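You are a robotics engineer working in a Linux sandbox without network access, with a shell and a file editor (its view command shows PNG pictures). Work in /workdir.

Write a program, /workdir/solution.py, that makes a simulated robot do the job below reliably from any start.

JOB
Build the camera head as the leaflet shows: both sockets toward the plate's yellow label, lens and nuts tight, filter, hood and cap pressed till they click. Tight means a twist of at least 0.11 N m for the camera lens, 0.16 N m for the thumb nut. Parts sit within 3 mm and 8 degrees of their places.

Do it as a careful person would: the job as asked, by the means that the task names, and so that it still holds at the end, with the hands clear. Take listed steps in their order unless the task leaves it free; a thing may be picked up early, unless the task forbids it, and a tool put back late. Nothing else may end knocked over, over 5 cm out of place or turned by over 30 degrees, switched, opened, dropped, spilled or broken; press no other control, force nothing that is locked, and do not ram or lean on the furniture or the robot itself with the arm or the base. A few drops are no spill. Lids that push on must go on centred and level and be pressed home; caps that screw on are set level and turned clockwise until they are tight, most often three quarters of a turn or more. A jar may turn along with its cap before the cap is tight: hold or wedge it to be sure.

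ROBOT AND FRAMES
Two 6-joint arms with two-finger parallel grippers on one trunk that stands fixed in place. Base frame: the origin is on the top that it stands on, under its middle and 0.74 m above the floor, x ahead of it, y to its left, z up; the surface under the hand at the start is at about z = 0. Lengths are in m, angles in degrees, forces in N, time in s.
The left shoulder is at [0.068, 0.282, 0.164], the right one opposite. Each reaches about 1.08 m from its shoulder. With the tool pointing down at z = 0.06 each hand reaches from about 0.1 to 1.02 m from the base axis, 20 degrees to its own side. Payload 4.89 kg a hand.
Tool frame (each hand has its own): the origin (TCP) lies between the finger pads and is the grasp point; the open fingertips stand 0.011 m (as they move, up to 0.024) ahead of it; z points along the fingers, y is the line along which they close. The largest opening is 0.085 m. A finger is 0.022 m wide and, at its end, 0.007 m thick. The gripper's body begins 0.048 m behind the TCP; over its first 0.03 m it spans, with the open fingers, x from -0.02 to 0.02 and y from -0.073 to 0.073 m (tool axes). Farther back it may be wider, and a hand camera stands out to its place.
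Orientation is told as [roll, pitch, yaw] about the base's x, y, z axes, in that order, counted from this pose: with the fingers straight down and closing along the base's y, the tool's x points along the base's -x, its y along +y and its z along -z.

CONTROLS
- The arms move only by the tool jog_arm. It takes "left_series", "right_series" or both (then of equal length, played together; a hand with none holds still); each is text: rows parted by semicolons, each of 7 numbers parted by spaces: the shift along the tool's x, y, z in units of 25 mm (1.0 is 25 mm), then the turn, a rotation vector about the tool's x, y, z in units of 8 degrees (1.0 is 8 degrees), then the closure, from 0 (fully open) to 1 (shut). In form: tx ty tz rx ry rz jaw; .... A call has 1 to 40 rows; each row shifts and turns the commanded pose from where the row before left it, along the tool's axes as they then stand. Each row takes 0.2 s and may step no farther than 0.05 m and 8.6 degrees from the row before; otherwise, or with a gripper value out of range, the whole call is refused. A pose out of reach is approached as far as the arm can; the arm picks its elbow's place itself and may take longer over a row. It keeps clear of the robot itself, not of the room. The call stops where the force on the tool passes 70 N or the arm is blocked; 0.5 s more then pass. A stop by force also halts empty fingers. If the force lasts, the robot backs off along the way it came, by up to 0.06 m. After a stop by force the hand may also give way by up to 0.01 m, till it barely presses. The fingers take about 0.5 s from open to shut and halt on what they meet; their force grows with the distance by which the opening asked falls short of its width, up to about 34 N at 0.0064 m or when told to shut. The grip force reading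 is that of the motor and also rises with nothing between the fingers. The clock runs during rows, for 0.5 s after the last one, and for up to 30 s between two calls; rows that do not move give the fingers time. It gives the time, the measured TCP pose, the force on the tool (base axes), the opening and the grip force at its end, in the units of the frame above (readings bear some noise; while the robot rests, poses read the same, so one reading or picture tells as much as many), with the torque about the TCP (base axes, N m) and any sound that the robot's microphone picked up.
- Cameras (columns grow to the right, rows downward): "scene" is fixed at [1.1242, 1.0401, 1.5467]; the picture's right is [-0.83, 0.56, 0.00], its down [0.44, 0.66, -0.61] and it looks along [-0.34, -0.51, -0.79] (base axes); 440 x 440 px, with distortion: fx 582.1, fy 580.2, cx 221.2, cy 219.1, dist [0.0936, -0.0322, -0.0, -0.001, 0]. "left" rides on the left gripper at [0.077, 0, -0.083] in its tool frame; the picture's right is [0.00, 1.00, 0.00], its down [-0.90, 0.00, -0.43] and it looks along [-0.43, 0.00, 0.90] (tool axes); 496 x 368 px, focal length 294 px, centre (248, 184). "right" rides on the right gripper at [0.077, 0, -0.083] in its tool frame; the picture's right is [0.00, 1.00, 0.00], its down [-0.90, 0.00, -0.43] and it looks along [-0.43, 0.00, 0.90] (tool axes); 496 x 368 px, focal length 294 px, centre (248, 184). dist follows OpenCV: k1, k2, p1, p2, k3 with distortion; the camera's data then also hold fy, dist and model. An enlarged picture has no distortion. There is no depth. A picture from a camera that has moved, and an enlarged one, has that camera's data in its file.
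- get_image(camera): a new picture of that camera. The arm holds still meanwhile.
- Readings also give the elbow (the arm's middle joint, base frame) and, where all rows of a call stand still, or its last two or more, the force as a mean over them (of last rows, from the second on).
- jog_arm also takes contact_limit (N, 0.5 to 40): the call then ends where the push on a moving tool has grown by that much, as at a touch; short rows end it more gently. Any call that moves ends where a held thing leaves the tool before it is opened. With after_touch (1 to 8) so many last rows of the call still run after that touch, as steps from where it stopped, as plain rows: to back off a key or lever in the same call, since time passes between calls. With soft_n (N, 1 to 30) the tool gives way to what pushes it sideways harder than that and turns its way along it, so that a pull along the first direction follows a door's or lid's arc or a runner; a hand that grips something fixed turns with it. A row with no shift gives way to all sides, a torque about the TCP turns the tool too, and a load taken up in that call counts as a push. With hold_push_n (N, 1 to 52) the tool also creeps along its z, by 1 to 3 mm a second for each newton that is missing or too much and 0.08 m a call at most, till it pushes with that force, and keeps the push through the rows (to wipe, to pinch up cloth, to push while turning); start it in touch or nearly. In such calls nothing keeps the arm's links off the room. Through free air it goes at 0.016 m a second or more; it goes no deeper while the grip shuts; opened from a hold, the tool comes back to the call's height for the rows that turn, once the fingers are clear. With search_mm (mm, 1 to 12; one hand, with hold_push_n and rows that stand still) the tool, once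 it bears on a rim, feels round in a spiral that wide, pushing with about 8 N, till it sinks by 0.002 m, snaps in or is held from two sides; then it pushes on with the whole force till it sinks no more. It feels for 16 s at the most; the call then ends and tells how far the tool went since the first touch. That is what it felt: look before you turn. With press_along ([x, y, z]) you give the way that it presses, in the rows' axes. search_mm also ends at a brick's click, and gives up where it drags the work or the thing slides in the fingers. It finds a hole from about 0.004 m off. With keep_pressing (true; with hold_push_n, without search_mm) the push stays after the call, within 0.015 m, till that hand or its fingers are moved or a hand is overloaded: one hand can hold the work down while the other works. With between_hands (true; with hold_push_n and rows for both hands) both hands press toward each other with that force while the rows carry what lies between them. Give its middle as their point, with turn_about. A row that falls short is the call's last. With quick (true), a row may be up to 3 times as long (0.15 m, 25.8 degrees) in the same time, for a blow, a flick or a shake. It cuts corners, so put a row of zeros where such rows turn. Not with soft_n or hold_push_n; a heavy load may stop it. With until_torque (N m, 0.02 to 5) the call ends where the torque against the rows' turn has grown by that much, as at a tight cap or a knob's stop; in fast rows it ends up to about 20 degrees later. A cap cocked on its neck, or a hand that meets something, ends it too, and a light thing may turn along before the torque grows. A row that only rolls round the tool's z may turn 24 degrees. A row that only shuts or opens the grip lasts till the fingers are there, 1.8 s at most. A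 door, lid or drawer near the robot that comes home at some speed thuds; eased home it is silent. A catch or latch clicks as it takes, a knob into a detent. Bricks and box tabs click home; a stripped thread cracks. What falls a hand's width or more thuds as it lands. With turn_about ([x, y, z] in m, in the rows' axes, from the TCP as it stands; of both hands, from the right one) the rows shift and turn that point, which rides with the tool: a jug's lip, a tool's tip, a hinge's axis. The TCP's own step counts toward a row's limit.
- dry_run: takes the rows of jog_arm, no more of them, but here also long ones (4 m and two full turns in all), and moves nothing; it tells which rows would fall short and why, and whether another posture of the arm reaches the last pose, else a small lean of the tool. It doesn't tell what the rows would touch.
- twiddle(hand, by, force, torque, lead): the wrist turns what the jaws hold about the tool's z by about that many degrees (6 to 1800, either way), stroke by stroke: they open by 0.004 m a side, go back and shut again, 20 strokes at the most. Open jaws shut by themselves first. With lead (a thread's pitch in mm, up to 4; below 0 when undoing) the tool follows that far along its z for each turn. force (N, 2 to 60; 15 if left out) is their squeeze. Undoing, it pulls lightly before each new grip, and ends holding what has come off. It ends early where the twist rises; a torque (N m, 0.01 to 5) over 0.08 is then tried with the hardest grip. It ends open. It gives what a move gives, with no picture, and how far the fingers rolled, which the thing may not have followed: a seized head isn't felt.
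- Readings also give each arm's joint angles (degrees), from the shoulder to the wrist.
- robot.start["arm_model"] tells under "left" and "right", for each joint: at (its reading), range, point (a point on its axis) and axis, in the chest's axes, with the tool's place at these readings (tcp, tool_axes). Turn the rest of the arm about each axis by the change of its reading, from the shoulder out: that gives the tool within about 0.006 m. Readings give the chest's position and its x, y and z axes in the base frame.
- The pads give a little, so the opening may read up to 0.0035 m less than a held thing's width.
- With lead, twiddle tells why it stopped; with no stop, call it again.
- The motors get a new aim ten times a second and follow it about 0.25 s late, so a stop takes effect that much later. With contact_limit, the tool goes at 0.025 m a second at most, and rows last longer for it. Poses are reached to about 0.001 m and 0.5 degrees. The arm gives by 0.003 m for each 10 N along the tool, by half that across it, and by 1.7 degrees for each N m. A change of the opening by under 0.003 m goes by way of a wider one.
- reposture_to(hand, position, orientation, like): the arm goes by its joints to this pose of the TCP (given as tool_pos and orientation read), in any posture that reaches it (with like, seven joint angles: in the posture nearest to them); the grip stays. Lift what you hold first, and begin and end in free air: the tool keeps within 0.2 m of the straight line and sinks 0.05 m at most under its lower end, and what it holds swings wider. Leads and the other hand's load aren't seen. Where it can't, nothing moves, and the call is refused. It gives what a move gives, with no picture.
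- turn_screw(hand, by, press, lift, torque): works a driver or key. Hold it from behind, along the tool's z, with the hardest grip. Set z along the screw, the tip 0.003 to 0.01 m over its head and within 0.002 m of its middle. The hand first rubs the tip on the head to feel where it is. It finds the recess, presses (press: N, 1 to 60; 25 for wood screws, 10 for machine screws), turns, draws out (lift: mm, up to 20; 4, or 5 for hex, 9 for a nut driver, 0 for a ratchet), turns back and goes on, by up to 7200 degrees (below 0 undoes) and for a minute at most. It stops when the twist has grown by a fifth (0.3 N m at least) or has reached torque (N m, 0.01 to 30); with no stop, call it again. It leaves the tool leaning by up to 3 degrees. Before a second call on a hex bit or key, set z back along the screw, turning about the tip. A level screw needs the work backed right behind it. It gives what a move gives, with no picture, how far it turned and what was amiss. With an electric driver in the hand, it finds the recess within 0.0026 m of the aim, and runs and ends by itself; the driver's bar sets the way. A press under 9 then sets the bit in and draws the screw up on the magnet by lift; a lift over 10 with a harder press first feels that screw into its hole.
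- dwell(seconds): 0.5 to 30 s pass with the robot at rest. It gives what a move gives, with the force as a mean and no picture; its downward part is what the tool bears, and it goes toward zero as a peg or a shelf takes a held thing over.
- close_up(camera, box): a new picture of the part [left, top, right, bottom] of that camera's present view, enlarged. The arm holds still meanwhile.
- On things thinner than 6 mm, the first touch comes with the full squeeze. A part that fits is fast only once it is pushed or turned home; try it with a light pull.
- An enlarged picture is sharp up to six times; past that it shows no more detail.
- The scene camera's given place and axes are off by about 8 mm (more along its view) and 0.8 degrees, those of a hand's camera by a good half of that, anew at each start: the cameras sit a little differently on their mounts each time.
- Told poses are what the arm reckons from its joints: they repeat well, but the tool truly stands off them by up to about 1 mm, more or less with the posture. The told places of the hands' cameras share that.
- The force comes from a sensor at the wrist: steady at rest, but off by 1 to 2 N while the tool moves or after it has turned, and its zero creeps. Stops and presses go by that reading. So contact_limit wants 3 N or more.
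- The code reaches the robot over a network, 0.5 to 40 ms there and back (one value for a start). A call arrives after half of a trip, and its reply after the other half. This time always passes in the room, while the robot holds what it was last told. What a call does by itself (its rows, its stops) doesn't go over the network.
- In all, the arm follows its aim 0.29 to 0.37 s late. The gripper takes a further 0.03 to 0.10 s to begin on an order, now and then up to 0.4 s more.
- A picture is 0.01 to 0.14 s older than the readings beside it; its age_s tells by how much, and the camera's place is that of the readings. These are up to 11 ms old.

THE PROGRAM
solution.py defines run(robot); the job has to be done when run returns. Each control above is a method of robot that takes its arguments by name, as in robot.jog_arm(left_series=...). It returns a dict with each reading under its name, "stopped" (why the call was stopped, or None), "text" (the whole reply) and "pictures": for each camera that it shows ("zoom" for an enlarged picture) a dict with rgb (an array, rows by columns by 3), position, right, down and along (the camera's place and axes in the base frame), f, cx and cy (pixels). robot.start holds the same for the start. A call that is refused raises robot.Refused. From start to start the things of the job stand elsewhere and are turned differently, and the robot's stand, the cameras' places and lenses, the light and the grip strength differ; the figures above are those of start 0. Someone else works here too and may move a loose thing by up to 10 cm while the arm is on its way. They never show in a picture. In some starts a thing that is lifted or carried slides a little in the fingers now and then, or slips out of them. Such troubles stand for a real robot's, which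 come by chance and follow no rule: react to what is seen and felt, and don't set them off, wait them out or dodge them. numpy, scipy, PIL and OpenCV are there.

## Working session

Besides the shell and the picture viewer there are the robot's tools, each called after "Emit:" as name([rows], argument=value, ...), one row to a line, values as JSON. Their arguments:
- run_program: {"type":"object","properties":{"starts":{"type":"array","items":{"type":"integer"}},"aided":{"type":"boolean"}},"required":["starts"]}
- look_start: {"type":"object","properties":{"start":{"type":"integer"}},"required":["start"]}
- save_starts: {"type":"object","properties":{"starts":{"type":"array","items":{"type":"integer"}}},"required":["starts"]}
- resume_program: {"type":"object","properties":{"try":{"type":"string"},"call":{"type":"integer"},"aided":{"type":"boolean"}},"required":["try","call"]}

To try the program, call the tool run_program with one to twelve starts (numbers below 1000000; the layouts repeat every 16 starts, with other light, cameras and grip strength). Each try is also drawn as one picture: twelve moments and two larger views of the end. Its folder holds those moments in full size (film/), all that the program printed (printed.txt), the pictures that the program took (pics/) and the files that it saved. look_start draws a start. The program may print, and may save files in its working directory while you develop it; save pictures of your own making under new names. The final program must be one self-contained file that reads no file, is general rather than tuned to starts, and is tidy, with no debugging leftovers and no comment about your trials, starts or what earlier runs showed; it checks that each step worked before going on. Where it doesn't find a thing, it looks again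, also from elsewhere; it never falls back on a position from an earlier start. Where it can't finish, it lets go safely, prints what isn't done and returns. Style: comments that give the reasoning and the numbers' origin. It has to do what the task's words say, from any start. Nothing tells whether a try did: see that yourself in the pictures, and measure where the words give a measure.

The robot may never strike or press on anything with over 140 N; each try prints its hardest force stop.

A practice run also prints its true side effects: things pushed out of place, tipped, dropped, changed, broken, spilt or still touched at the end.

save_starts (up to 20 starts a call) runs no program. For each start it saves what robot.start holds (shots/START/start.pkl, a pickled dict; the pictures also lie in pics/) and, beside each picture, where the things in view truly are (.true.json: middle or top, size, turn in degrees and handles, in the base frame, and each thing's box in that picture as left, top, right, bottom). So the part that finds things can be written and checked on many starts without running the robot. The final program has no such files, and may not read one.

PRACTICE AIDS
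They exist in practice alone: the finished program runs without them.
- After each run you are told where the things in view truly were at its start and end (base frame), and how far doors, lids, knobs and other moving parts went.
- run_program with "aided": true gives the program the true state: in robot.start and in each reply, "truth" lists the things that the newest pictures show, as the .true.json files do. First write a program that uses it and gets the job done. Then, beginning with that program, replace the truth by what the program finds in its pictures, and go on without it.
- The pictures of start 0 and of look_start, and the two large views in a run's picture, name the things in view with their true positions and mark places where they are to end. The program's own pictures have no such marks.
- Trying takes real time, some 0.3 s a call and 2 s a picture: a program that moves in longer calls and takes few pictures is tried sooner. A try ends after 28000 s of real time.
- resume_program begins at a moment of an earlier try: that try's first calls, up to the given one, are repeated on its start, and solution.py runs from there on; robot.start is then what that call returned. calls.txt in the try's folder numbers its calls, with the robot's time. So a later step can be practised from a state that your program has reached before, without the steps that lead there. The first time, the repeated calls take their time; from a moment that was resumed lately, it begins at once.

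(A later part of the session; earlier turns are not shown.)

```bash
cd /workdir && sed -n '/^\[144 /,/^\[15[0-2] /p;/^\[197 /,/^\[204 /p;/^\[220 /,/^\[224 /p' runs/020_start6/log.txt | cut -c1-200; grep -h "hold" runs/020_start[369]/log.txt | awk '$6<0.4' | cut -c1-200
```

```text
[144 295.7] SETBACK the laser slipped out of the fingers
    (145 299.4) l jog p=[540.6, 430.4, 398.5] o=[-0.1, 16.0, 0.0] F=[0.3, -2.3, -0.5] w=85.3  
    (146 300.6) r jog p=[541.0, -230.3, 399.1] o=[0.1, 15.8, 0.0] F=[1.8, 2.8, -0.3] w=85.3  
    (148 302.1) l jog p=[540.6, 430.2, 398.1] o=[-0.1, 16.1, 0.0] F=[0.2, -2.7, -0.1] w=85.3  
[150 302.1] spot laser 0.97 <[580.6, 234.8, 0.0] r[0.0, -0.0, -0.0]> 0.87
[197 377.8] SETBACK the spacer slipped out of the fingers
    (198 382.4) r jog p=[539.1, -231.0, 399.8] o=[0.0, 16.0, -0.2] F=[1.5, 2.3, -0.2] w=85.3  
    (199 383.6) r jog p=[541.5, -230.0, 398.6] o=[0.0, 16.0, -0.3] F=[1.2, 1.6, 0.0] w=85.3  
[201 383.6] spot spacer 0.95 <[437.8, -27.9, 8.0] r[-0.0, -0.0, -0.0]> 0.85
[201 383.6] fetch spacer <[437.8, -27.9, 8.0] r[-0.0, -0.0, -0.0]> yaw 30.00 clear 39.67
    (202 387.5) r jog p=[438.3, -27.9, 154.6] o=[0.1, 0.1, 30.0] F=[0.7, 0.8, -0.5] w=24.4  
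[203 387.5] sight <[433.2, -25.1, 8.0] r[0.0, -0.0, 0.0]> 0.67
    (204 388.6) r jog p=[433.3, -25.1, 127.3] o=[0.0, 0.1, 30.0] F=[0.9, 0.5, -0.5] w=24.4  
    (205 391.0) r jog{'contact_limit': 5.0} p=[433.4, -25.2, 94.3] o=[0.1, 0.1, 30.0] F=[0.1, -0.3, 0.4] w=24.4  
    (206 392.2) r jog p=[433.4, -25.2, 94.4] o=[0.1, 0.1, 30.0] F=[-0.1, 0.0, 0.7] w=15.6  
[207 392.2] gripped <[433.7, -24.3, 8.0] r[-0.0, -0.0, 0.0]> 0.34
[207 392.2] insert spacer <[471.5, 118.0, 14.0] r[0.0, 0.0, -12.5]> yaw 17.49 merit 11.89
    (208 395.1) r jog p=[470.9, 117.3, 236.8] o=[0.2, -0.2, 17.6] F=[0.4, 0.0, -0.4] w=15.6  
[209 395.1] watch <[528.9, 95.6, 0.0] r[-0.0, -0.0, -22.7]> 0.53
    (210 396.0) r jog p=[470.9, 117.2, 235.5] o=[0.2, -0.2, 17.6] F=[0.1, 0.2, -0.4] w=15.6  
[211 396.0] hold spacer same 0.32 [0.01, -0.12, 0.03, 0.04, -0.01, 0.0] moved 0.58 [-3.5, -0.32, 8.93, -0.13, 0.09, 0.0]
    (212 397.4) r jog p=[467.5, 116.7, 230.6] o=[-0.1, 0.2, 17.6] F=[0.2, 0.2, 0.3] w=15.6  
    (213 399.4) r jog{'contact_limit': 5.0} p=[467.3, 116.5, 217.4] o=[0.1, 0.0, 17.6] F=[0.5, 1.9, -0.4] w=15.6  
[213 399.4] lower 122.20
    (214 404.3) r jog{'contact_limit': 7.0} p=[468.0, 117.0, 115.9] o=[0.0, 0.0, 17.6] F=[1.7, 2.2, 0.4] w=15.6  
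    (215 405.7) r jog{'contact_limit': 7.0} p=[468.1, 117.1, 108.1] o=[0.0, 0.0, 17.6] F=[2.2, 2.8, 1.9] w=15.6  
[215 405.7] lowered 12.89
    (216 407.1) r jog p=[468.1, 117.1, 108.1] o=[-0.1, 0.2, 17.6] F=[-0.1, -0.3, 0.1] w=23.7  
    (217 408.8) r jog p=[467.8, 116.8, 200.1] o=[-0.1, 0.1, 17.6] F=[-0.1, 0.1, -0.3] w=23.7  
    (218 411.2) r jog p=[585.2, 70.9, 219.4] o=[0.3, 0.2, 67.5] F=[-1.1, -1.8, 0.1] w=85.3  
[219 411.2] plate <[529.7, 94.1, -0.0] r[-0.0, -0.0, -22.4]> 0.82
[220 411.2] inspect spacer [0.48, 0.53, -0.6] 0.00 0.85
[220 411.2] inspect spacer [0.48, 0.53, -0.6] 0.00 0.85
[220 411.2] fetch spacer <[399.8, -224.6, 8.0] r[-0.0, 0.0, -0.0]> yaw 50.00 clear 54.64
[220 411.2] fetch spacer <[399.8, -224.6, 8.0] r[-0.0, 0.0, -0.0]> yaw 50.00 clear 54.64
    (221 414.9) r jog p=[399.3, -225.0, 154.3] o=[0.0, 0.2, 50.0] F=[-1.1, -0.8, 0.1] w=23.9  
    (221 414.9) r jog p=[399.3, -225.0, 154.3] o=[0.0, 0.2, 50.0] F=[-1.1, -0.8, 0.1] w=23.9  
[222 414.9] sight <[399.9, -224.3, 8.0] r[-0.0, -0.1, -0.0]> 0.93
[222 414.9] sight <[399.9, -224.3, 8.0] r[-0.0, -0.1, -0.0]> 0.93
    (223 416.1) r jog p=[399.7, -224.7, 127.3] o=[0.0, 0.1, 50.0] F=[-0.8, -0.8, 0.1] w=23.9  
    (223 416.1) r jog p=[399.7, -224.7, 127.3] o=[0.0, 0.1, 50.0] F=[-0.8, -0.8, 0.1] w=23.9  
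    (224 418.5) r jog{'contact_limit': 5.0} p=[399.7, -224.3, 93.8] o=[0.0, 0.2, 50.0] F=[-0.1, -0.1, 0.1] w=23.9  
    (224 418.5) r jog{'contact_limit': 5.0} p=[399.7, -224.3, 93.8] o=[0.0, 0.2, 50.0] F=[-0.1, -0.1, 0.1] w=23.9  
    (225 419.7) r jog p=[399.7, -224.4, 93.9] o=[0.0, 0.1, 50.0] F=[-0.2, 0.3, 0.5] w=15.6  
    (225 419.7) r jog p=[399.7, -224.4, 93.9] o=[0.0, 0.1, 50.0] F=[-0.2, 0.3, 0.5] w=15.6  
[226 419.7] gripped <[399.9, -224.4, 8.0] r[-0.1, -0.1, 0.0]> 0.73
[226 419.7] gripped <[399.9, -224.4, 8.0] r[-0.1, -0.1, 0.0]> 0.73
[226 419.7] insert spacer <[538.1, 31.7, 14.0] r[0.0, 0.0, 22.6]> yaw 72.65 merit 12.00
[226 419.7] insert spacer <[538.1, 31.7, 14.0] r[0.0, 0.0, 22.6]> yaw 72.65 merit 12.00
    (227 423.6) r jog p=[538.4, 31.9, 236.6] o=[0.1, -0.1, 72.5] F=[-0.7, -0.7, -0.8] w=15.6  
    (227 423.6) r jog p=[538.4, 31.9, 236.6] o=[0.1, -0.1, 72.5] F=[-0.7, -0.7, -0.8] w=15.6  
[228 423.6] watch <[528.7, 95.5, 0.0] r[-0.0, -0.0, -22.6]> 0.69
[228 423.6] watch <[528.7, 95.5, 0.0] r[-0.0, -0.0, -22.6]> 0.69
    (229 424.5) r jog p=[538.2, 31.5, 234.2] o=[0.1, -0.1, 72.5] F=[-0.8, -0.7, -0.6] w=15.6  
    (229 424.5) r jog p=[538.2, 31.5, 234.2] o=[0.1, -0.1, 72.5] F=[-0.8, -0.7, -0.6] w=15.6  
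[230 424.5] hold spacer same 0.91 [0.03, 0.27, 0.06, -0.08, -0.01, -0.0] moved 0.91 [0.04, 0.27, 0.05, -0.08, -0.01, -0.0]
[230 424.5] hold spacer same 0.91 [0.03, 0.27, 0.06, -0.08, -0.01, -0.0] moved 0.91 [0.04, 0.27, 0.05, -0.08, -0.01, -0.0]
    (231 426.3) r jog p=[538.4, 31.4, 222.0] o=[-0.3, 0.1, 72.5] F=[-0.6, -0.4, -0.5] w=15.6  
    (231 426.3) r jog p=[538.4, 31.4, 222.0] o=[-0.3, 0.1, 72.5] F=[-0.6, -0.4, -0.5] w=15.6  
    (232 428.4) r jog{'contact_limit': 5.0} p=[538.0, 31.6, 208.3] o=[-0.3, 0.1, 72.5] F=[0.2, 0.0, -0.6] w=15.6  
    (232 428.4) r jog{'contact_limit': 5.0} p=[538.0, 31.6, 208.3] o=[-0.3, 0.1, 72.5] F=[0.2, 0.0, -0.6] w=15.6  
[232 428.4] lower 122.32
[232 428.4] lower 122.32
    (233 433.2) r jog{'contact_limit': 7.0} p=[538.4, 31.6, 105.9] o=[-0.2, 0.0, 72.5] F=[-1.7, 2.9, 0.4] w=15.6  
    (233 433.2) r jog{'contact_limit': 7.0} p=[538.4, 31.6, 105.9] o=[-0.2, 0.0, 72.5] F=[-1.7, 2.9, 0.4] w=15.6  
    (234 434.6) r jog{'contact_limit': 7.0} p=[538.3, 31.5, 99.8] o=[-0.2, 0.0, 72.5] F=[-1.8, 3.1, 5.1] w=15.6  
    (234 434.6) r jog{'contact_limit': 7.0} p=[538.3, 31.5, 99.8] o=[-0.2, 0.0, 72.5] F=[-1.8, 3.1, 5.1] w=15.6  
[234 434.6] lowered 13.82
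[234 434.6] lowered 13.82
    (235 436.1) r jog p=[538.3, 31.6, 99.7] o=[-0.2, 0.1, 72.5] F=[-0.5, -0.4, 0.3] w=23.7  
    (235 436.1) r jog p=[538.3, 31.6, 99.7] o=[-0.2, 0.1, 72.5] F=[-0.5, -0.4, 0.3] w=23.7  
    (236 437.9) r jog p=[538.0, 31.0, 199.5] o=[-0.2, 0.0, 72.5] F=[0.2, -0.6, -0.3] w=23.7  
    (236 437.9) r jog p=[538.0, 31.0, 199.5] o=[-0.2, 0.0, 72.5] F=[0.2, -0.6, -0.3] w=23.7  
    (237 439.5) r jog p=[585.3, 70.4, 219.3] o=[-0.2, 0.2, 67.6] F=[0.0, -0.3, -0.2] w=85.3  
    (237 439.5) r jog p=[585.3, 70.4, 219.3] o=[-0.2, 0.2, 67.6] F=[0.0, -0.3, -0.2] w=85.3  
[238 439.5] plate <[529.9, 94.1, -0.0] r[-0.0, -0.0, -22.5]> 0.83
[238 439.5] plate <[529.9, 94.1, -0.0] r[-0.0, -0.0, -22.5]> 0.83
[239 439.5] inspect spacer [0.34, -0.39, 1.07] -0.00 0.87
[239 439.5] inspect spacer [0.34, -0.39, 1.07] -0.00 0.87
    (240 443.1) r jog p=[541.2, -229.8, 399.6] o=[0.0, 15.8, 0.1] F=[1.3, 1.8, 0.6] w=85.3  
    (240 443.1) r jog p=[541.2, -229.8, 399.6] o=[0.0, 15.8, 0.1] F=[1.3, 1.8, 0.6] w=85.3  
    (241 447.1) l jog p=[584.6, 71.2, 219.3] o=[0.0, 0.1, -112.6] F=[0.2, 3.3, -1.9] w=85.3  
    (241 447.1) l jog p=[584.6, 71.2, 219.3] o=[0.0, 0.1, -112.6] F=[0.2, 3.3, -1.9] w=85.3  
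[242 447.1] plate <[529.9, 94.5, -0.1] r[-0.0, -0.0, -22.7]> 0.87
[242 447.1] plate <[529.9, 94.5, -0.1] r[-0.0, -0.0, -22.7]> 0.87
[242 447.1] fetch ring light <[415.2, 280.1, 0.0] r[-0.0, 0.0, 2.0]> yaw -147.98 clear 32.41
[242 447.1] fetch ring light <[415.2, 280.1, 0.0] r[-0.0, 0.0, 2.0]> yaw -147.98 clear 32.41
    (243 451.0) l jog p=[392.7, 316.2, 94.7] o=[-0.3, -0.2, -147.9] F=[0.2, 3.0, -2.0] w=29.1  
    (243 451.0) l jog p=[392.7, 316.2, 94.7] o=[-0.3, -0.2, -147.9] F=[0.2, 3.0, -2.0] w=29.1  
[244 451.0] sight <[415.3, 279.8, -0.0] r[0.0, -0.0, 2.0]> 0.89
[244 451.0] sight <[415.3, 279.8, -0.0] r[0.0, -0.0, 2.0]> 0.89
    (245 452.3) l jog p=[393.0, 316.1, 54.0] o=[-0.2, -0.2, -147.9] F=[0.3, 3.3, -1.8] w=29.1  
    (245 452.3) l jog p=[393.0, 316.1, 54.0] o=[-0.2, -0.2, -147.9] F=[0.3, 3.3, -1.8] w=29.1  
    (246 453.9) l jog{'contact_limit': 5.0} p=[393.0, 316.2, 35.4] o=[-0.2, -0.1, -147.9] F=[-0.1, -0.5, 0.1] w=29.1  
    (246 453.9) l jog{'contact_limit': 5.0} p=[393.0, 316.2, 35.4] o=[-0.2, -0.1, -147.9] F=[-0.1, -0.5, 0.1] w=29.1  
    (247 455.2) l jog p=[392.9, 316.2, 35.4] o=[-0.2, -0.1, -148.0] F=[-1.3, -0.8, 0.2] w=21.3  
    (247 455.2) l jog p=[392.9, 316.2, 35.4] o=[-0.2, -0.1, -148.0] F=[-1.3, -0.8, 0.2] w=21.3  
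[248 455.2] gripped <[414.7, 280.5, -0.2] r[0.0, -0.0, 2.3]> 0.73
[248 455.2] gripped <[414.7, 280.5, -0.2] r[0.0, -0.0, 2.3]> 0.73
[248 455.2] insert ring light <[529.9, 94.5, 97.0] r[0.0, 0.0, -22.7]> yaw -172.92 merit 11.99
[248 455.2] insert ring light <[529.9, 94.5, 97.0] r[0.0, 0.0, -22.7]> yaw -172.92 merit 11.99
    (249 458.9) l jog p=[524.9, 136.2, 185.9] o=[-0.3, -0.2, -173.0] F=[-0.4, -0.2, -2.3] w=21.3  
    (249 458.9) l jog p=[524.9, 136.2, 185.9] o=[-0.3, -0.2, -173.0] F=[-0.4, -0.2, -2.3] w=21.3  
[250 458.9] watch <[529.5, 93.6, -0.0] r[-0.0, -0.0, -22.3]> 0.76
[250 458.9] watch <[529.5, 93.6, -0.0] r[-0.0, -0.0, -22.3]> 0.76
    (251 459.7) l jog p=[524.7, 136.2, 184.4] o=[-0.3, -0.2, -173.0] F=[-0.4, 0.1, -2.2] w=21.3  
    (251 459.7) l jog p=[524.7, 136.2, 184.4] o=[-0.3, -0.2, -173.0] F=[-0.4, 0.1, -2.2] w=21.3  
[252 459.7] hold ring light same 0.80 [0.12, -0.02, 0.02, 0.02, 0.24, 0.08] moved 0.80 [0.13, -0.02, -0.02, 0.04, 0.28, 0.08]
[252 459.7] hold ring light same 0.80 [0.12, -0.02, 0.02, 0.02, 0.24, 0.08] moved 0.80 [0.13, -0.02, -0.02, 0.04, 0.28, 0.08]
    (253 461.8) l jog p=[525.1, 136.4, 171.5] o=[-0.3, -0.2, -173.0] F=[-0.6, -0.2, -2.4] w=21.3  
    (253 461.8) l jog p=[525.1, 136.4, 171.5] o=[-0.3, -0.2, -173.0] F=[-0.6, -0.2, -2.4] w=21.3  
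    (254 463.9) l jog{'contact_limit': 5.0} p=[524.9, 136.7, 158.4] o=[-0.3, -0.2, -173.0] F=[0.1, -0.7, -2.2] w=21.3  
    (254 463.9) l jog{'contact_limit': 5.0} p=[524.9, 136.7, 158.4] o=[-0.3, -0.2, -173.0] F=[0.1, -0.7, -2.2] w=21.3  
[254 463.9] lower 122.70
[254 463.9] lower 122.70
    (255 465.5) l jog{'contact_limit': 7.0} p=[524.6, 136.7, 138.0] o=[-0.3, -0.2, -173.0] F=[-0.4, 0.3, -2.0] w=21.3  
    (255 465.5) l jog{'contact_limit': 7.0} p=[524.6, 136.7, 138.0] o=[-0.3, -0.2, -173.0] F=[-0.4, 0.3, -2.0] w=21.3  
    (256 467.1) l jog{'contact_limit': 7.0} p=[525.0, 136.2, 132.4] o=[-0.2, -0.2, -173.0] F=[-0.9, 0.0, 2.8] w=21.3  
    (256 467.1) l jog{'contact_limit': 7.0} p=[525.0, 136.2, 132.4] o=[-0.2, -0.2, -173.0] F=[-0.9, 0.0, 2.8] w=21.3  
[256 467.1] lowered 96.77
[256 467.1] lowered 96.77
    (257 468.9) l jog p=[524.9, 136.3, 132.5] o=[-0.3, -0.2, -173.0] F=[0.1, 0.2, -0.4] w=24.7  
    (257 468.9) l jog p=[524.9, 136.3, 132.5] o=[-0.3, -0.2, -173.0] F=[0.1, 0.2, -0.4] w=24.7  
    (258 470.4) l jog p=[524.4, 136.2, 200.3] o=[-0.3, -0.2, -173.0] F=[-0.2, -0.1, -0.7] w=24.7  
    (258 470.4) l jog p=[524.4, 136.2, 200.3] o=[-0.3, -0.2, -173.0] F=[-0.2, -0.1, -0.7] w=24.7  
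    (259 473.4) l jog p=[584.9, 70.9, 219.8] o=[0.2, 0.0, -112.6] F=[-0.4, -0.6, 0.3] w=85.3  
    (259 473.4) l jog p=[584.9, 70.9, 219.8] o=[0.2, 0.0, -112.6] F=[-0.4, -0.6, 0.3] w=85.3  
[260 473.4] plate <[529.8, 94.4, -0.0] r[-0.0, -0.0, -22.6]> 0.55
[260 473.4] plate <[529.8, 94.4, -0.0] r[-0.0, -0.0, -22.6]> 0.55
[261 473.4] inspect ring light [0.44, -0.3, -0.52] -0.10 0.85
[261 473.4] inspect ring light [0.44, -0.3, -0.52] -0.10 0.85
[261 473.4] fetch diffuser <[490.2, 504.7, -0.0] r[-0.0, 0.0, 2.5]> yaw -87.50 clear 57.08
[261 473.4] fetch diffuser <[490.2, 504.7, -0.0] r[-0.0, 0.0, 2.5]> yaw -87.50 clear 57.08
    (262 478.2) l jog p=[532.3, 506.7, 85.9] o=[0.1, 0.0, -87.6] F=[-0.1, -0.4, 0.3] w=28.9  
    (262 478.2) l jog p=[532.3, 506.7, 85.9] o=[0.1, 0.0, -87.6] F=[-0.1, -0.4, 0.3] w=28.9  
[263 478.2] sight <[490.9, 504.6, -0.2] r[0.0, -0.0, 2.6]> 0.88
[263 478.2] sight <[490.9, 504.6, -0.2] r[0.0, -0.0, 2.6]> 0.88
    (264 479.5) l jog p=[534.3, 507.0, 45.3] o=[0.1, 0.0, -87.6] F=[0.0, -0.7, 1.0] w=28.9  
    (264 479.5) l jog p=[534.3, 507.0, 45.3] o=[0.1, 0.0, -87.6] F=[0.0, -0.7, 1.0] w=28.9  
    (265 481.1) l jog{'contact_limit': 5.0} p=[534.1, 507.2, 25.6] o=[0.1, 0.0, -87.6] F=[-0.5, 0.0, -0.3] w=28.9  
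    (265 481.1) l jog{'contact_limit': 5.0} p=[534.1, 507.2, 25.6] o=[0.1, 0.0, -87.6] F=[-0.5, 0.0, -0.3] w=28.9  
    (266 482.3) l jog p=[533.8, 507.2, 25.8] o=[0.2, 0.0, -87.6] F=[-0.4, 0.2, -0.8] w=21.6  
    (266 482.3) l jog p=[533.8, 507.2, 25.8] o=[0.2, 0.0, -87.6] F=[-0.4, 0.2, -0.8] w=21.6  
[267 482.3] gripped <[491.7, 504.5, -0.3] r[0.0, -0.0, 2.2]> 0.73
[267 482.3] gripped <[491.7, 504.5, -0.3] r[0.0, -0.0, 2.2]> 0.73
[267 482.3] insert diffuser <[529.8, 94.4, 115.0] r[0.0, 0.0, -22.6]> yaw -112.38 merit 11.89
[267 482.3] insert diffuser <[529.8, 94.4, 115.0] r[0.0, 0.0, -22.6]> yaw -112.38 merit 11.89
    (268 487.4) l jog p=[569.4, 78.7, 177.1] o=[0.5, 0.0, -112.3] F=[0.1, 0.8, -1.7] w=21.6  
    (268 487.4) l jog p=[569.4, 78.7, 177.1] o=[0.5, 0.0, -112.3] F=[0.1, 0.8, -1.7] w=21.6  
[269 487.4] watch <[529.6, 93.7, -0.0] r[0.0, -0.0, -22.4]> 0.66
[269 487.4] watch <[529.6, 93.7, -0.0] r[0.0, -0.0, -22.4]> 0.66
    (270 488.3) l jog p=[569.4, 79.2, 175.6] o=[0.5, 0.0, -112.3] F=[-0.5, 0.7, -1.9] w=21.6  
    (270 488.3) l jog p=[569.4, 79.2, 175.6] o=[0.5, 0.0, -112.3] F=[-0.5, 0.7, -1.9] w=21.6  
[271 488.3] hold diffuser same 0.69 [-0.0, 0.05, 0.03, 0.06, 0.09, -0.05] moved 0.70 [-0.01, 0.05, 0.05, 0.08, 0.09, -0.05]
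[271 488.3] hold diffuser same 0.69 [-0.0, 0.05, 0.03, 0.06, 0.09, -0.05] moved 0.70 [-0.01, 0.05, 0.05, 0.08, 0.09, -0.05]
    (272 490.4) l jog p=[568.5, 79.7, 161.6] o=[0.5, 0.0, -112.3] F=[0.5, -0.3, -1.6] w=21.6  
    (272 490.4) l jog p=[568.5, 79.7, 161.6] o=[0.5, 0.0, -112.3] F=[0.5, -0.3, -1.6] w=21.6  
    (273 492.4) l jog{'contact_limit': 5.0} p=[569.0, 79.5, 149.1] o=[0.3, -0.1, -112.5] F=[-0.4, 0.1, 0.3] w=21.6  
    (273 492.4) l jog{'contact_limit': 5.0} p=[569.0, 79.5, 149.1] o=[0.3, -0.1, -112.5] F=[-0.4, 0.1, 0.3] w=21.6  
[273 492.4] lower 122.98
[273 492.4] lower 122.98
    (274 494.2) l jog{'contact_limit': 7.0} p=[568.9, 79.5, 140.6] o=[0.3, 0.0, -112.5] F=[-1.6, -0.3, 4.0] w=21.6  
    (274 494.2) l jog{'contact_limit': 7.0} p=[568.9, 79.5, 140.6] o=[0.3, 0.0, -112.5] F=[-1.6, -0.3, 4.0] w=21.6  
[274 494.2] lowered 114.48
[274 494.2] lowered 114.48
    (275 496.1) l jog p=[568.9, 79.5, 140.6] o=[0.3, 0.0, -112.6] F=[-0.5, -0.4, -0.3] w=25.5  
    (275 496.1) l jog p=[568.9, 79.5, 140.6] o=[0.3, 0.0, -112.6] F=[-0.5, -0.4, -0.3] w=25.5  
    (276 497.5) l jog p=[568.7, 79.5, 199.6] o=[0.3, 0.0, -112.6] F=[-0.8, -0.1, -0.9] w=25.5  
    (276 497.5) l jog p=[568.7, 79.5, 199.6] o=[0.3, 0.0, -112.6] F=[-0.8, -0.1, -0.9] w=25.5  
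    (277 499.1) l jog p=[585.0, 71.6, 218.8] o=[-0.2, 0.1, -112.6] F=[-0.6, -0.2, -0.7] w=85.3  
    (277 499.1) l jog p=[585.0, 71.6, 218.8] o=[-0.2, 0.1, -112.6] F=[-0.6, -0.2, -0.7] w=85.3  
[278 499.1] plate <[529.8, 94.6, -0.0] r[-0.0, -0.0, -22.7]> 0.54
[278 499.1] plate <[529.8, 94.6, -0.0] r[-0.0, -0.0, -22.7]> 0.54
[279 499.1] inspect diffuser [0.07, 0.36, -0.66] -0.14 0.81
< truncated lines 175-302 >
... 0.96 [0.28, -0.03, -0.19, 0.02, -0.13, -0.0] moved 0.97 [0.8, -0.04, -0.82, 0.1, 0.34, 0.0]
[335 841.9] hold nut same 0.96 [0.28, -0.03, -0.19, 0.02, -0.13, -0.0] moved 0.97 [0.8, -0.04, -0.82, 0.1, 0.34, 0.0]
    (336 843.5) l jog p=[537.9, 33.2, 163.5] o=[-0.1, 0.3, 132.7] F=[-0.1, -4.4, 1.7] w=23.9  
    (336 843.5) l jog p=[537.9, 33.2, 163.5] o=[-0.1, 0.3, 132.7] F=[-0.1, -4.4, 1.7] w=23.9  
    (337 845.3) l jog{'contact_limit': 5.0} p=[537.3, 33.8, 155.2] o=[0.0, 0.3, 132.7] F=[0.0, 0.3, 1.4] w=23.9 stopped in row 6 (left hand): the force on the tool changed by as much as was asked; the
    (337 845.3) l jog{'contact_limit': 5.0} p=[537.3, 33.8, 155.2] o=[0.0, 0.3, 132.7] F=[0.0, 0.3, 1.4] w=23.9 stopped in row 6 (left hand): the force on the tool changed by as much as was asked; the
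[337 845.3] lower 128.24
[337 845.3] lower 128.24
[338 845.3] hold nut same 0.96 [-0.49, -0.01, -0.54, -0.01, -0.05, 0.0] moved 0.97 [-0.79, -0.01, -0.21, 0.05, -0.51, 0.0]
[338 845.3] hold nut same 0.96 [-0.49, -0.01, -0.54, -0.01, -0.05, 0.0] moved 0.97 [-0.79, -0.01, -0.21, 0.05, -0.51, 0.0]
    (339 854.1) l jog p=[537.3, 33.7, 154.4] o=[0.1, -0.2, -173.2] F=[-1.4, 2.2, -2.3] w=23.9  
    (339 854.1) l jog p=[537.3, 33.7, 154.4] o=[0.1, -0.2, -173.2] F=[-1.4, 2.2, -2.3] w=23.9  
    (340 855.1) l jog p=[537.3, 33.8, 154.3] o=[0.2, -0.2, 171.4] F=[-1.7, 2.1, -2.2] w=23.9  
    (340 855.1) l jog p=[537.3, 33.8, 154.3] o=[0.2, -0.2, 171.4] F=[-1.7, 2.1, -2.2] w=23.9  
    (341 856.1) l jog p=[538.0, 34.5, 154.2] o=[0.2, -0.2, 171.4] F=[0.1, 5.4, -2.8] w=33.3  
    (341 856.1) l jog p=[538.0, 34.5, 154.2] o=[0.2, -0.2, 171.4] F=[0.1, 5.4, -2.8] w=33.3  
    (342 856.9) l jog p=[537.9, 34.6, 155.2] o=[0.2, -0.2, 171.4] F=[-0.1, 5.4, -2.9] w=33.3  
    (342 856.9) l jog p=[537.9, 34.6, 155.2] o=[0.2, -0.2, 171.4] F=[-0.1, 5.4, -2.9] w=33.3  
    (343 916.8) l twi{'hand': 'left', 'by': 1200, 'force': 20, 'torque': 0.21280000000000002, 'lead': 1.0} p=[537.1, 32.9, 153.2] o=[-0.5, -0.5, -178.5] F=[0.2, 5.4, -2.9] w=37.2 fingers rolled: 890.0
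    (343 916.8) l twi{'hand': 'left', 'by': 1200, 'force': 20, 'torque': 0.21280000000000002, 'lead': 1.0} p=[537.1, 32.9, 153.2] o=[-0.5, -0.5, -178.5] F=[0.2, 5.4, -2.9] w=37.2 fingers rolled: 890.0
    (344 983.5) l twi{'hand': 'left', 'by': 1200, 'force': 20, 'torque': 0.21280000000000002, 'lead': 1.0} p=[537.3, 32.7, 151.8] o=[-0.2, 0.8, -84.8] F=[0.2, 3.9, -1.8] w=37.2 fingers rolled: 847.0 |
    (344 983.5) l twi{'hand': 'left', 'by': 1200, 'force': 20, 'torque': 0.21280000000000002, 'lead': 1.0} p=[537.3, 32.7, 151.8] o=[-0.2, 0.8, -84.8] F=[0.2, 3.9, -1.8] w=37.2 fingers rolled: 847.0 |
    (345 984.7) l jog p=[536.8, 32.7, 200.4] o=[-0.1, 0.8, -84.8] F=[0.9, 3.6, -2.3] w=37.2  
    (345 984.7) l jog p=[536.8, 32.7, 200.4] o=[-0.1, 0.8, -84.8] F=[0.9, 3.6, -2.3] w=37.2  
    (346 986.5) l jog p=[584.7, 74.0, 220.1] o=[-0.1, 0.2, -112.3] F=[0.5, 3.9, -2.6] w=85.3  
    (346 986.5) l jog p=[584.7, 74.0, 220.1] o=[-0.1, 0.2, -112.3] F=[0.5, 3.9, -2.6] w=85.3  
[347 986.5] plate <[529.0, 95.1, -0.0] r[-0.0, -0.0, -22.5]> 0.58
[347 986.5] plate <[529.0, 95.1, -0.0] r[-0.0, -0.0, -22.5]> 0.58
[348 986.5] inspect nut [-0.23, -0.39, -0.59] -0.00 0.90
[348 986.5] inspect nut [-0.23, -0.39, -0.59] -0.00 0.90
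    (349 990.7) l jog p=[540.3, 430.0, 398.7] o=[0.1, 15.8, 0.1] F=[0.1, 1.8, -2.2] w=85.3  
    (349 990.7) l jog p=[540.3, 430.0, 398.7] o=[0.1, 15.8, 0.1] F=[0.1, 1.8, -2.2] w=85.3  
    (350 994.1) r jog p=[583.5, 72.9, 219.4] o=[-0.1, 0.0, 67.6] F=[0.3, -1.4, -0.3] w=85.3  
    (350 994.1) r jog p=[583.5, 72.9, 219.4] o=[-0.1, 0.0, 67.6] F=[0.3, -1.4, -0.3] w=85.3  
[351 994.1] plate <[529.1, 95.0, -0.0] r[-0.0, -0.0, -22.5]> 0.52
[351 994.1] plate <[529.1, 95.0, -0.0] r[-0.0, -0.0, -22.5]> 0.52
[351 994.1] fetch hood <[642.4, -218.7, -0.0] r[-0.0, -0.0, 0.0]> yaw 40.00 clear 56.08
[351 994.1] fetch hood <[642.4, -218.7, -0.0] r[-0.0, -0.0, 0.0]> yaw 40.00 clear 56.08
    (352 997.8) r jog p=[641.5, -218.9, 100.1] o=[-0.1, 0.2, 40.2] F=[1.3, -0.1, 0.5] w=51.2  
    (352 997.8) r jog p=[641.5, -218.9, 100.1] o=[-0.1, 0.2, 40.2] F=[1.3, -0.1, 0.5] w=51.2  
[353 997.8] sight <[642.4, -218.3, -0.1] r[0.0, -0.0, 0.0]> 0.87
[353 997.8] sight <[642.4, -218.3, -0.1] r[0.0, -0.0, 0.0]> 0.87
    (354 998.9) r jog p=[642.7, -218.0, 66.7] o=[0.0, -0.2, 40.2] F=[1.0, 0.3, 0.1] w=51.2  
    (354 998.9) r jog p=[642.7, -218.0, 66.7] o=[0.0, -0.2, 40.2] F=[1.0, 0.3, 0.1] w=51.2  
    (355 1001.0) r jog{'contact_limit': 5.0} p=[642.3, -218.1, 40.3] o=[0.0, -0.2, 40.1] F=[-0.2, 0.2, -0.2] w=51.2  
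    (355 1001.0) r jog{'contact_limit': 5.0} p=[642.3, -218.1, 40.3] o=[0.0, -0.2, 40.1] F=[-0.2, 0.2, -0.2] w=51.2  
    (356 1002.6) r jog p=[642.3, -218.1, 40.5] o=[0.0, -0.2, 40.1] F=[-0.6, 0.2, -0.2] w=42.9  
    (356 1002.6) r jog p=[642.3, -218.1, 40.5] o=[0.0, -0.2, 40.1] F=[-0.6, 0.2, -0.2] w=42.9  
[357 1002.6] gripped <[642.3, -218.1, -0.2] r[0.0, -0.0, 0.0]> 0.66
[357 1002.6] gripped <[642.3, -218.1, -0.2] r[0.0, -0.0, 0.0]> 0.66
[357 1002.6] insert hood <[529.1, 95.0, 110.0] r[0.0, 0.0, 57.5]> yaw 97.62 merit 11.86
[357 1002.6] insert hood <[529.1, 95.0, 110.0] r[0.0, 0.0, 57.5]> yaw 97.62 merit 11.86
    (358 1007.1) r jog p=[528.4, 94.3, 192.3] o=[0.0, -0.4, 97.6] F=[-1.6, -1.7, -0.6] w=42.9  
    (358 1007.1) r jog p=[528.4, 94.3, 192.3] o=[0.0, -0.4, 97.6] F=[-1.6, -1.7, -0.6] w=42.9  
[359 1007.1] watch <[528.2, 95.7, 0.0] r[-0.0, -0.0, -23.9]> 0.28
[359 1007.1] watch <[528.2, 95.7, 0.0] r[-0.0, -0.0, -23.9]> 0.28
    (360 1008.0) r jog p=[528.3, 94.6, 172.6] o=[0.0, -0.4, 97.6] F=[-1.9, -1.4, 0.1] w=42.9  
    (360 1008.0) r jog p=[528.3, 94.6, 172.6] o=[0.0, -0.4, 97.6] F=[-1.9, -1.4, 0.1] w=42.9  
[361 1008.0] hold hood same 0.59 [-0.22, 0.3, 0.31, 0.03, 0.02, 0.0] moved 0.56 [2.09, 0.13, -0.82, -0.18, -6.56, -0.0]
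[361 1008.0] hold hood same 0.59 [-0.22, 0.3, 0.31, 0.03, 0.02, 0.0] moved 0.56 [2.09, 0.13, -0.82, -0.18, -6.56, -0.0]
    (362 1009.6) r jog p=[529.2, 94.7, 160.1] o=[0.0, -0.4, 97.6] F=[-1.9, -1.3, -0.1] w=42.9  
    (362 1009.6) r jog p=[529.2, 94.7, 160.1] o=[0.0, -0.4, 97.6] F=[-1.9, -1.3, -0.1] w=42.9  
    (363 1011.4) r jog{'contact_limit': 5.0} p=[529.5, 94.8, 150.1] o=[0.0, -0.3, 97.6] F=[-0.7, -0.7, 2.0] w=42.9 heard: snap 
    (363 1011.4) r jog{'contact_limit': 5.0} p=[529.5, 94.8, 150.1] o=[0.0, -0.3, 97.6] F=[-0.7, -0.7, 2.0] w=42.9 heard: snap 
[363 1011.4] lower 109.13
[363 1011.4] lower 109.13
[363 1011.4] pressed 109.13 heard: snap
[363 1011.4] pressed 109.13 heard: snap
    (364 1012.5) r jog p=[529.5, 94.7, 148.8] o=[0.0, -0.3, 97.6] F=[-0.2, 0.3, -0.4] w=50.7  
    (364 1012.5) r jog p=[529.5, 94.7, 148.8] o=[0.0, -0.3, 97.6] F=[-0.2, 0.3, -0.4] w=50.7  
    (365 1013.7) r jog p=[529.3, 94.4, 200.2] o=[-0.1, -0.3, 97.6] F=[0.0, -0.4, -1.4] w=50.7  
    (365 1013.7) r jog p=[529.3, 94.4, 200.2] o=[-0.1, -0.3, 97.6] F=[0.0, -0.4, -1.4] w=50.7  
    (366 1015.5) r jog p=[584.7, 72.2, 220.3] o=[0.2, 0.0, 67.7] F=[0.6, 0.7, -0.8] w=85.3  
    (366 1015.5) r jog p=[584.7, 72.2, 220.3] o=[0.2, 0.0, 67.7] F=[0.6, 0.7, -0.8] w=85.3  
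[367 1015.5] plate <[529.5, 94.8, -0.0] r[0.0, -0.0, -22.6]> 0.47
[367 1015.5] plate <[529.5, 94.8, -0.0] r[0.0, -0.0, -22.6]> 0.47
[368 1015.5] inspect hood [-0.05, 0.06, -0.98] 0.00 0.66
[368 1015.5] inspect hood [-0.05, 0.06, -0.98] 0.00 0.66
[368 1015.5] fetch cap <[592.2, -86.8, -0.0] r[0.0, -0.0, 0.0]> yaw 50.00 clear 45.55
[368 1015.5] fetch cap <[592.2, -86.8, -0.0] r[0.0, -0.0, 0.0]> yaw 50.00 clear 45.55
    (369 1018.5) r jog p=[593.0, -86.8, 82.4] o=[0.1, 0.3, 50.2] F=[0.9, 0.9, -0.3] w=59.3  
    (369 1018.5) r jog p=[593.0, -86.8, 82.4] o=[0.1, 0.3, 50.2] F=[0.9, 0.9, -0.3] w=59.3  
[370 1018.5] sight <[592.5, -86.3, -0.1] r[-0.0, 0.0, 0.0]> 0.95
[370 1018.5] sight <[592.5, -86.3, -0.1] r[-0.0, 0.0, 0.0]> 0.95
    (371 1019.5) r jog p=[592.8, -86.8, 45.2] o=[-0.3, -0.1, 50.2] F=[1.4, 1.3, 0.0] w=59.3  
    (371 1019.5) r jog p=[592.8, -86.8, 45.2] o=[-0.3, -0.1, 50.2] F=[1.4, 1.3, 0.0] w=59.3  
    (372 1021.4) r jog{'contact_limit': 5.0} p=[592.8, -86.7, 22.9] o=[-0.3, -0.2, 50.2] F=[0.1, -0.4, -0.2] w=59.3  
    (372 1021.4) r jog{'contact_limit': 5.0} p=[592.8, -86.7, 22.9] o=[-0.3, -0.2, 50.2] F=[0.1, -0.4, -0.2] w=59.3  
    (373 1023.2) r jog p=[592.9, -86.7, 22.7] o=[-0.3, -0.2, 50.2] F=[-0.2, -0.1, -0.2] w=50.7  
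    (373 1023.2) r jog p=[592.9, -86.7, 22.7] o=[-0.3, -0.2, 50.2] F=[-0.2, -0.1, -0.2] w=50.7  
[374 1023.2] gripped <[592.8, -86.3, -0.0] r[0.0, -0.0, 0.0]> 0.70
[374 1023.2] gripped <[592.8, -86.3, -0.0] r[0.0, -0.0, 0.0]> 0.70
[374 1023.2] insert cap <[529.5, 94.8, 132.0] r[0.0, 0.0, 47.4]> yaw 97.56 merit 10.62
[374 1023.2] insert cap <[529.5, 94.8, 132.0] r[0.0, 0.0, 47.4]> yaw 97.56 merit 10.62
    (375 1026.7) r jog p=[530.4, 94.9, 184.6] o=[-0.5, -0.1, 97.4] F=[-1.1, -1.6, -0.3] w=50.7  
    (375 1026.7) r jog p=[530.4, 94.9, 184.6] o=[-0.5, -0.1, 97.4] F=[-1.1, -1.6, -0.3] w=50.7  
[376 1026.7] watch <[528.1, 95.8, 0.0] r[-0.0, -0.0, -24.3]> 0.25
[376 1026.7] watch <[528.1, 95.8, 0.0] r[-0.0, -0.0, -24.3]> 0.25
[376 1026.7] SETBACK the plate is not where it was
[376 1026.7] SETBACK the plate is not where it was
    (377 1030.0) r jog p=[594.0, -87.1, 42.3] o=[-0.5, -0.1, 97.3] F=[-1.8, -1.0, -0.6] w=50.7  
    (377 1030.0) r jog p=[594.0, -87.1, 42.3] o=[-0.5, -0.1, 97.3] F=[-1.8, -1.0, -0.6] w=50.7  
    (378 1033.1) r jog{'contact_limit': 5.0} p=[594.2, -86.7, 22.6] o=[-0.5, -0.1, 97.3] F=[-0.1, 0.1, 0.8] w=50.7 stopped in row 13 (right hand): the force on the tool changed by as much as was asked
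    (378 1033.1) r jog{'contact_limit': 5.0} p=[594.2, -86.7, 22.6] o=[-0.5, -0.1, 97.3] F=[-0.1, 0.1, 0.8] w=50.7 stopped in row 13 (right hand): the force on the tool changed by as much as was asked
    (379 1034.1) r jog p=[594.2, -86.7, 22.5] o=[-0.5, -0.1, 97.3] F=[0.1, -0.2, 0.3] w=59.3  
    (379 1034.1) r jog p=[594.2, -86.7, 22.5] o=[-0.5, -0.1, 97.3] F=[0.1, -0.2, 0.3] w=59.3  
    (380 1036.5) r jog p=[595.2, -87.1, 200.1] o=[-0.5, -0.1, 97.3] F=[0.3, 0.1, -0.3] w=59.3  
    (380 1036.5) r jog p=[595.2, -87.1, 200.1] o=[-0.5, -0.1, 97.3] F=[0.3, 0.1, -0.3] w=59.3  
    (381 1040.1) r jog p=[541.0, -229.7, 399.4] o=[0.0, 15.8, 0.0] F=[2.6, 2.4, -0.1] w=85.3  
    (381 1040.1) r jog p=[541.0, -229.7, 399.4] o=[0.0, 15.8, 0.0] F=[2.6, 2.4, -0.1] w=85.3  
[381 1040.1] fetch cap <[592.8, -86.3, -0.0] r[0.0, -0.0, 0.0]> yaw 10.00 clear 42.62
[381 1040.1] fetch cap <[592.8, -86.3, -0.0] r[0.0, -0.0, 0.0]> yaw 10.00 clear 42.62
    (382 1043.6) r jog p=[593.9, -86.8, 81.8] o=[-0.1, 0.2, 9.8] F=[2.6, 2.2, -0.2] w=59.3  
    (382 1043.6) r jog p=[593.9, -86.8, 81.8] o=[-0.1, 0.2, 9.8] F=[2.6, 2.2, -0.2] w=59.3  
[383 1043.6] sight <[594.4, -86.8, -0.0] r[-0.0, -0.0, 0.0]> 0.93
[383 1043.6] sight <[594.4, -86.8, -0.0] r[-0.0, -0.0, 0.0]> 0.93
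    (384 1044.8) r jog p=[594.8, -87.2, 44.9] o=[-0.1, 0.1, 9.8] F=[3.0, 2.4, 0.1] w=59.3  
    (384 1044.8) r jog p=[594.8, -87.2, 44.9] o=[-0.1, 0.1, 9.8] F=[3.0, 2.4, 0.1] w=59.3  
    (385 1046.7) r jog{'contact_limit': 5.0} p=[594.7, -87.3, 23.1] o=[-0.1, 0.1, 9.8] F=[-0.4, 0.1, 0.9] w=59.3  
    (385 1046.7) r jog{'contact_limit': 5.0} p=[594.7, -87.3, 23.1] o=[-0.1, 0.1, 9.8] F=[-0.4, 0.1, 0.9] w=59.3  
    (386 1047.9) r jog p=[594.6, -87.3, 23.0] o=[-0.1, 0.1, 9.8] F=[0.1, 0.3, 0.9] w=50.7  
    (386 1047.9) r jog p=[594.6, -87.3, 23.0] o=[-0.1, 0.1, 9.8] F=[0.1, 0.3, 0.9] w=50.7  
[387 1047.9] gripped <[594.3, -87.4, 0.0] r[0.0, -0.0, -0.0]> 0.87
[387 1047.9] gripped <[594.3, -87.4, 0.0] r[0.0, -0.0, -0.0]> 0.87
[387 1047.9] insert cap <[529.5, 94.8, 132.0] r[0.0, 0.0, 27.4]> yaw 37.16 merit 10.84
[387 1047.9] insert cap <[529.5, 94.8, 132.0] r[0.0, 0.0, 27.4]> yaw 37.16 merit 10.84
    (388 1051.4) r jog p=[529.8, 94.5, 184.0] o=[-0.1, 0.0, 37.1] F=[-1.1, -0.7, 0.3] w=50.7  
    (388 1051.4) r jog p=[529.8, 94.5, 184.0] o=[-0.1, 0.0, 37.1] F=[-1.1, -0.7, 0.3] w=50.7  
[389 1051.4] watch <[528.2, 95.8, 0.0] r[-0.0, -0.0, -23.8]> 0.32
[389 1051.4] watch <[528.2, 95.8, 0.0] r[-0.0, -0.0, -23.8]> 0.32
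    (390 1052.3) r jog p=[530.1, 94.4, 183.2] o=[-0.2, 0.0, 37.0] F=[-1.0, -0.7, -0.4] w=50.7  
    (390 1052.3) r jog p=[530.1, 94.4, 183.2] o=[-0.2, 0.0, 37.0] F=[-1.0, -0.7, -0.4] w=50.7  
[391 1052.3] hold cap same 0.72 [-0.13, 0.29, 0.13, -0.04, -0.06, 0.0] moved 0.45 [-1.23, 0.3, 2.45, -0.03, -5.74, -0.0]
[391 1052.3] hold cap same 0.72 [-0.13, 0.29, 0.13, -0.04, -0.06, 0.0] moved 0.45 [-1.23, 0.3, 2.45, -0.03, -5.74, -0.0]
    (392 1053.9) r jog p=[530.3, 94.5, 169.2] o=[-0.2, 0.0, 37.0] F=[-1.4, -0.8, 0.1] w=50.7  
    (392 1053.9) r jog p=[530.3, 94.5, 169.2] o=[-0.2, 0.0, 37.0] F=[-1.4, -0.8, 0.1] w=50.7  
    (393 1055.9) r jog{'contact_limit': 5.0} p=[530.0, 94.5, 157.8] o=[-0.2, 0.0, 37.0] F=[-0.1, 0.5, 2.8] w=50.7  
    (393 1055.9) r jog{'contact_limit': 5.0} p=[530.0, 94.5, 157.8] o=[-0.2, 0.0, 37.0] F=[-0.1, 0.5, 2.8] w=50.7  
[393 1055.9] lower 134.68
[393 1055.9] lower 134.68
    (394 1057.5) r jog{'contact_limit': 9} p=[529.9, 94.8, 156.8] o=[-0.2, -0.1, 37.0] F=[-0.3, -0.3, 0.8] w=50.7 heard: snap | stopped in row 4 (right hand): the force on the tool changed by as much 
    (394 1057.5) r jog{'contact_limit': 9} p=[529.9, 94.8, 156.8] o=[-0.2, -0.1, 37.0] F=[-0.3, -0.3, 0.8] w=50.7 heard: snap | stopped in row 4 (right hand): the force on the tool changed by as much 
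[394 1057.5] pressed 133.68 heard: snap
[394 1057.5] pressed 133.68 heard: snap
    (395 1058.5) r jog p=[529.7, 94.5, 156.6] o=[-0.3, 0.4, 37.0] F=[-0.1, -0.3, 0.7] w=59.3  
    (395 1058.5) r jog p=[529.7, 94.5, 156.6] o=[-0.3, 0.4, 37.0] F=[-0.1, -0.3, 0.7] w=59.3  
    (396 1059.7) r jog p=[529.5, 94.3, 199.8] o=[-0.3, 0.4, 37.0] F=[-0.2, -0.5, -0.2] w=59.3  
    (396 1059.7) r jog p=[529.5, 94.3, 199.8] o=[-0.3, 0.4, 37.0] F=[-0.2, -0.5, -0.2] w=59.3  
    (397 1061.7) r jog p=[585.1, 71.8, 220.0] o=[0.0, 0.3, 67.4] F=[-1.4, -0.7, -0.1] w=85.3  
    (397 1061.7) r jog p=[585.1, 71.8, 220.0] o=[0.0, 0.3, 67.4] F=[-1.4, -0.7, -0.1] w=85.3  
[398 1061.7] plate <[529.3, 94.7, -0.0] r[0.0, -0.0, -22.6]> 0.49
[398 1061.7] plate <[529.3, 94.7, -0.0] r[0.0, -0.0, -22.6]> 0.49
[399 1061.7] inspect cap [-0.04, 0.08, 1.21] -0.00 0.86
[399 1061.7] inspect cap [-0.04, 0.08, 1.21] -0.00 0.86
    (400 1065.3) r jog p=[541.8, -230.4, 399.3] o=[-0.2, 15.9, 0.1] F=[0.8, 1.1, 0.3] w=85.3  
    (400 1065.3) r jog p=[541.8, -230.4, 399.3] o=[-0.2, 15.9, 0.1] F=[0.8, 1.1, 0.3] w=85.3  
[122 266.2] hold laser same 0.21 [0.34, 0.24, 0.1, -0.11, 0.06, 0.0] moved 0.80 [0.18, 0.31, 2.55, 0.27, 0.64, 0.0]
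[211 396.0] hold spacer same 0.32 [0.01, -0.12, 0.03, 0.04, -0.01, 0.0] moved 0.58 [-3.5, -0.32, 8.93, -0.13, 0.09, 0.0]
[237 432.5] hold diffuser same 0.33 [-0.08, 0.32, 0.27, -0.07, 0.06, 0.05] moved 0.70 [-1.91, 0.32, 2.21, -0.37, -0.06, -1.03]
[301 786.9] hold nut same 0.24 [-0.16, 0.11, -0.15, 0.0, -0.01, -0.0] moved 0.94 [0.32, 0.05, -3.34, -0.02, -0.92, -0.0]
```

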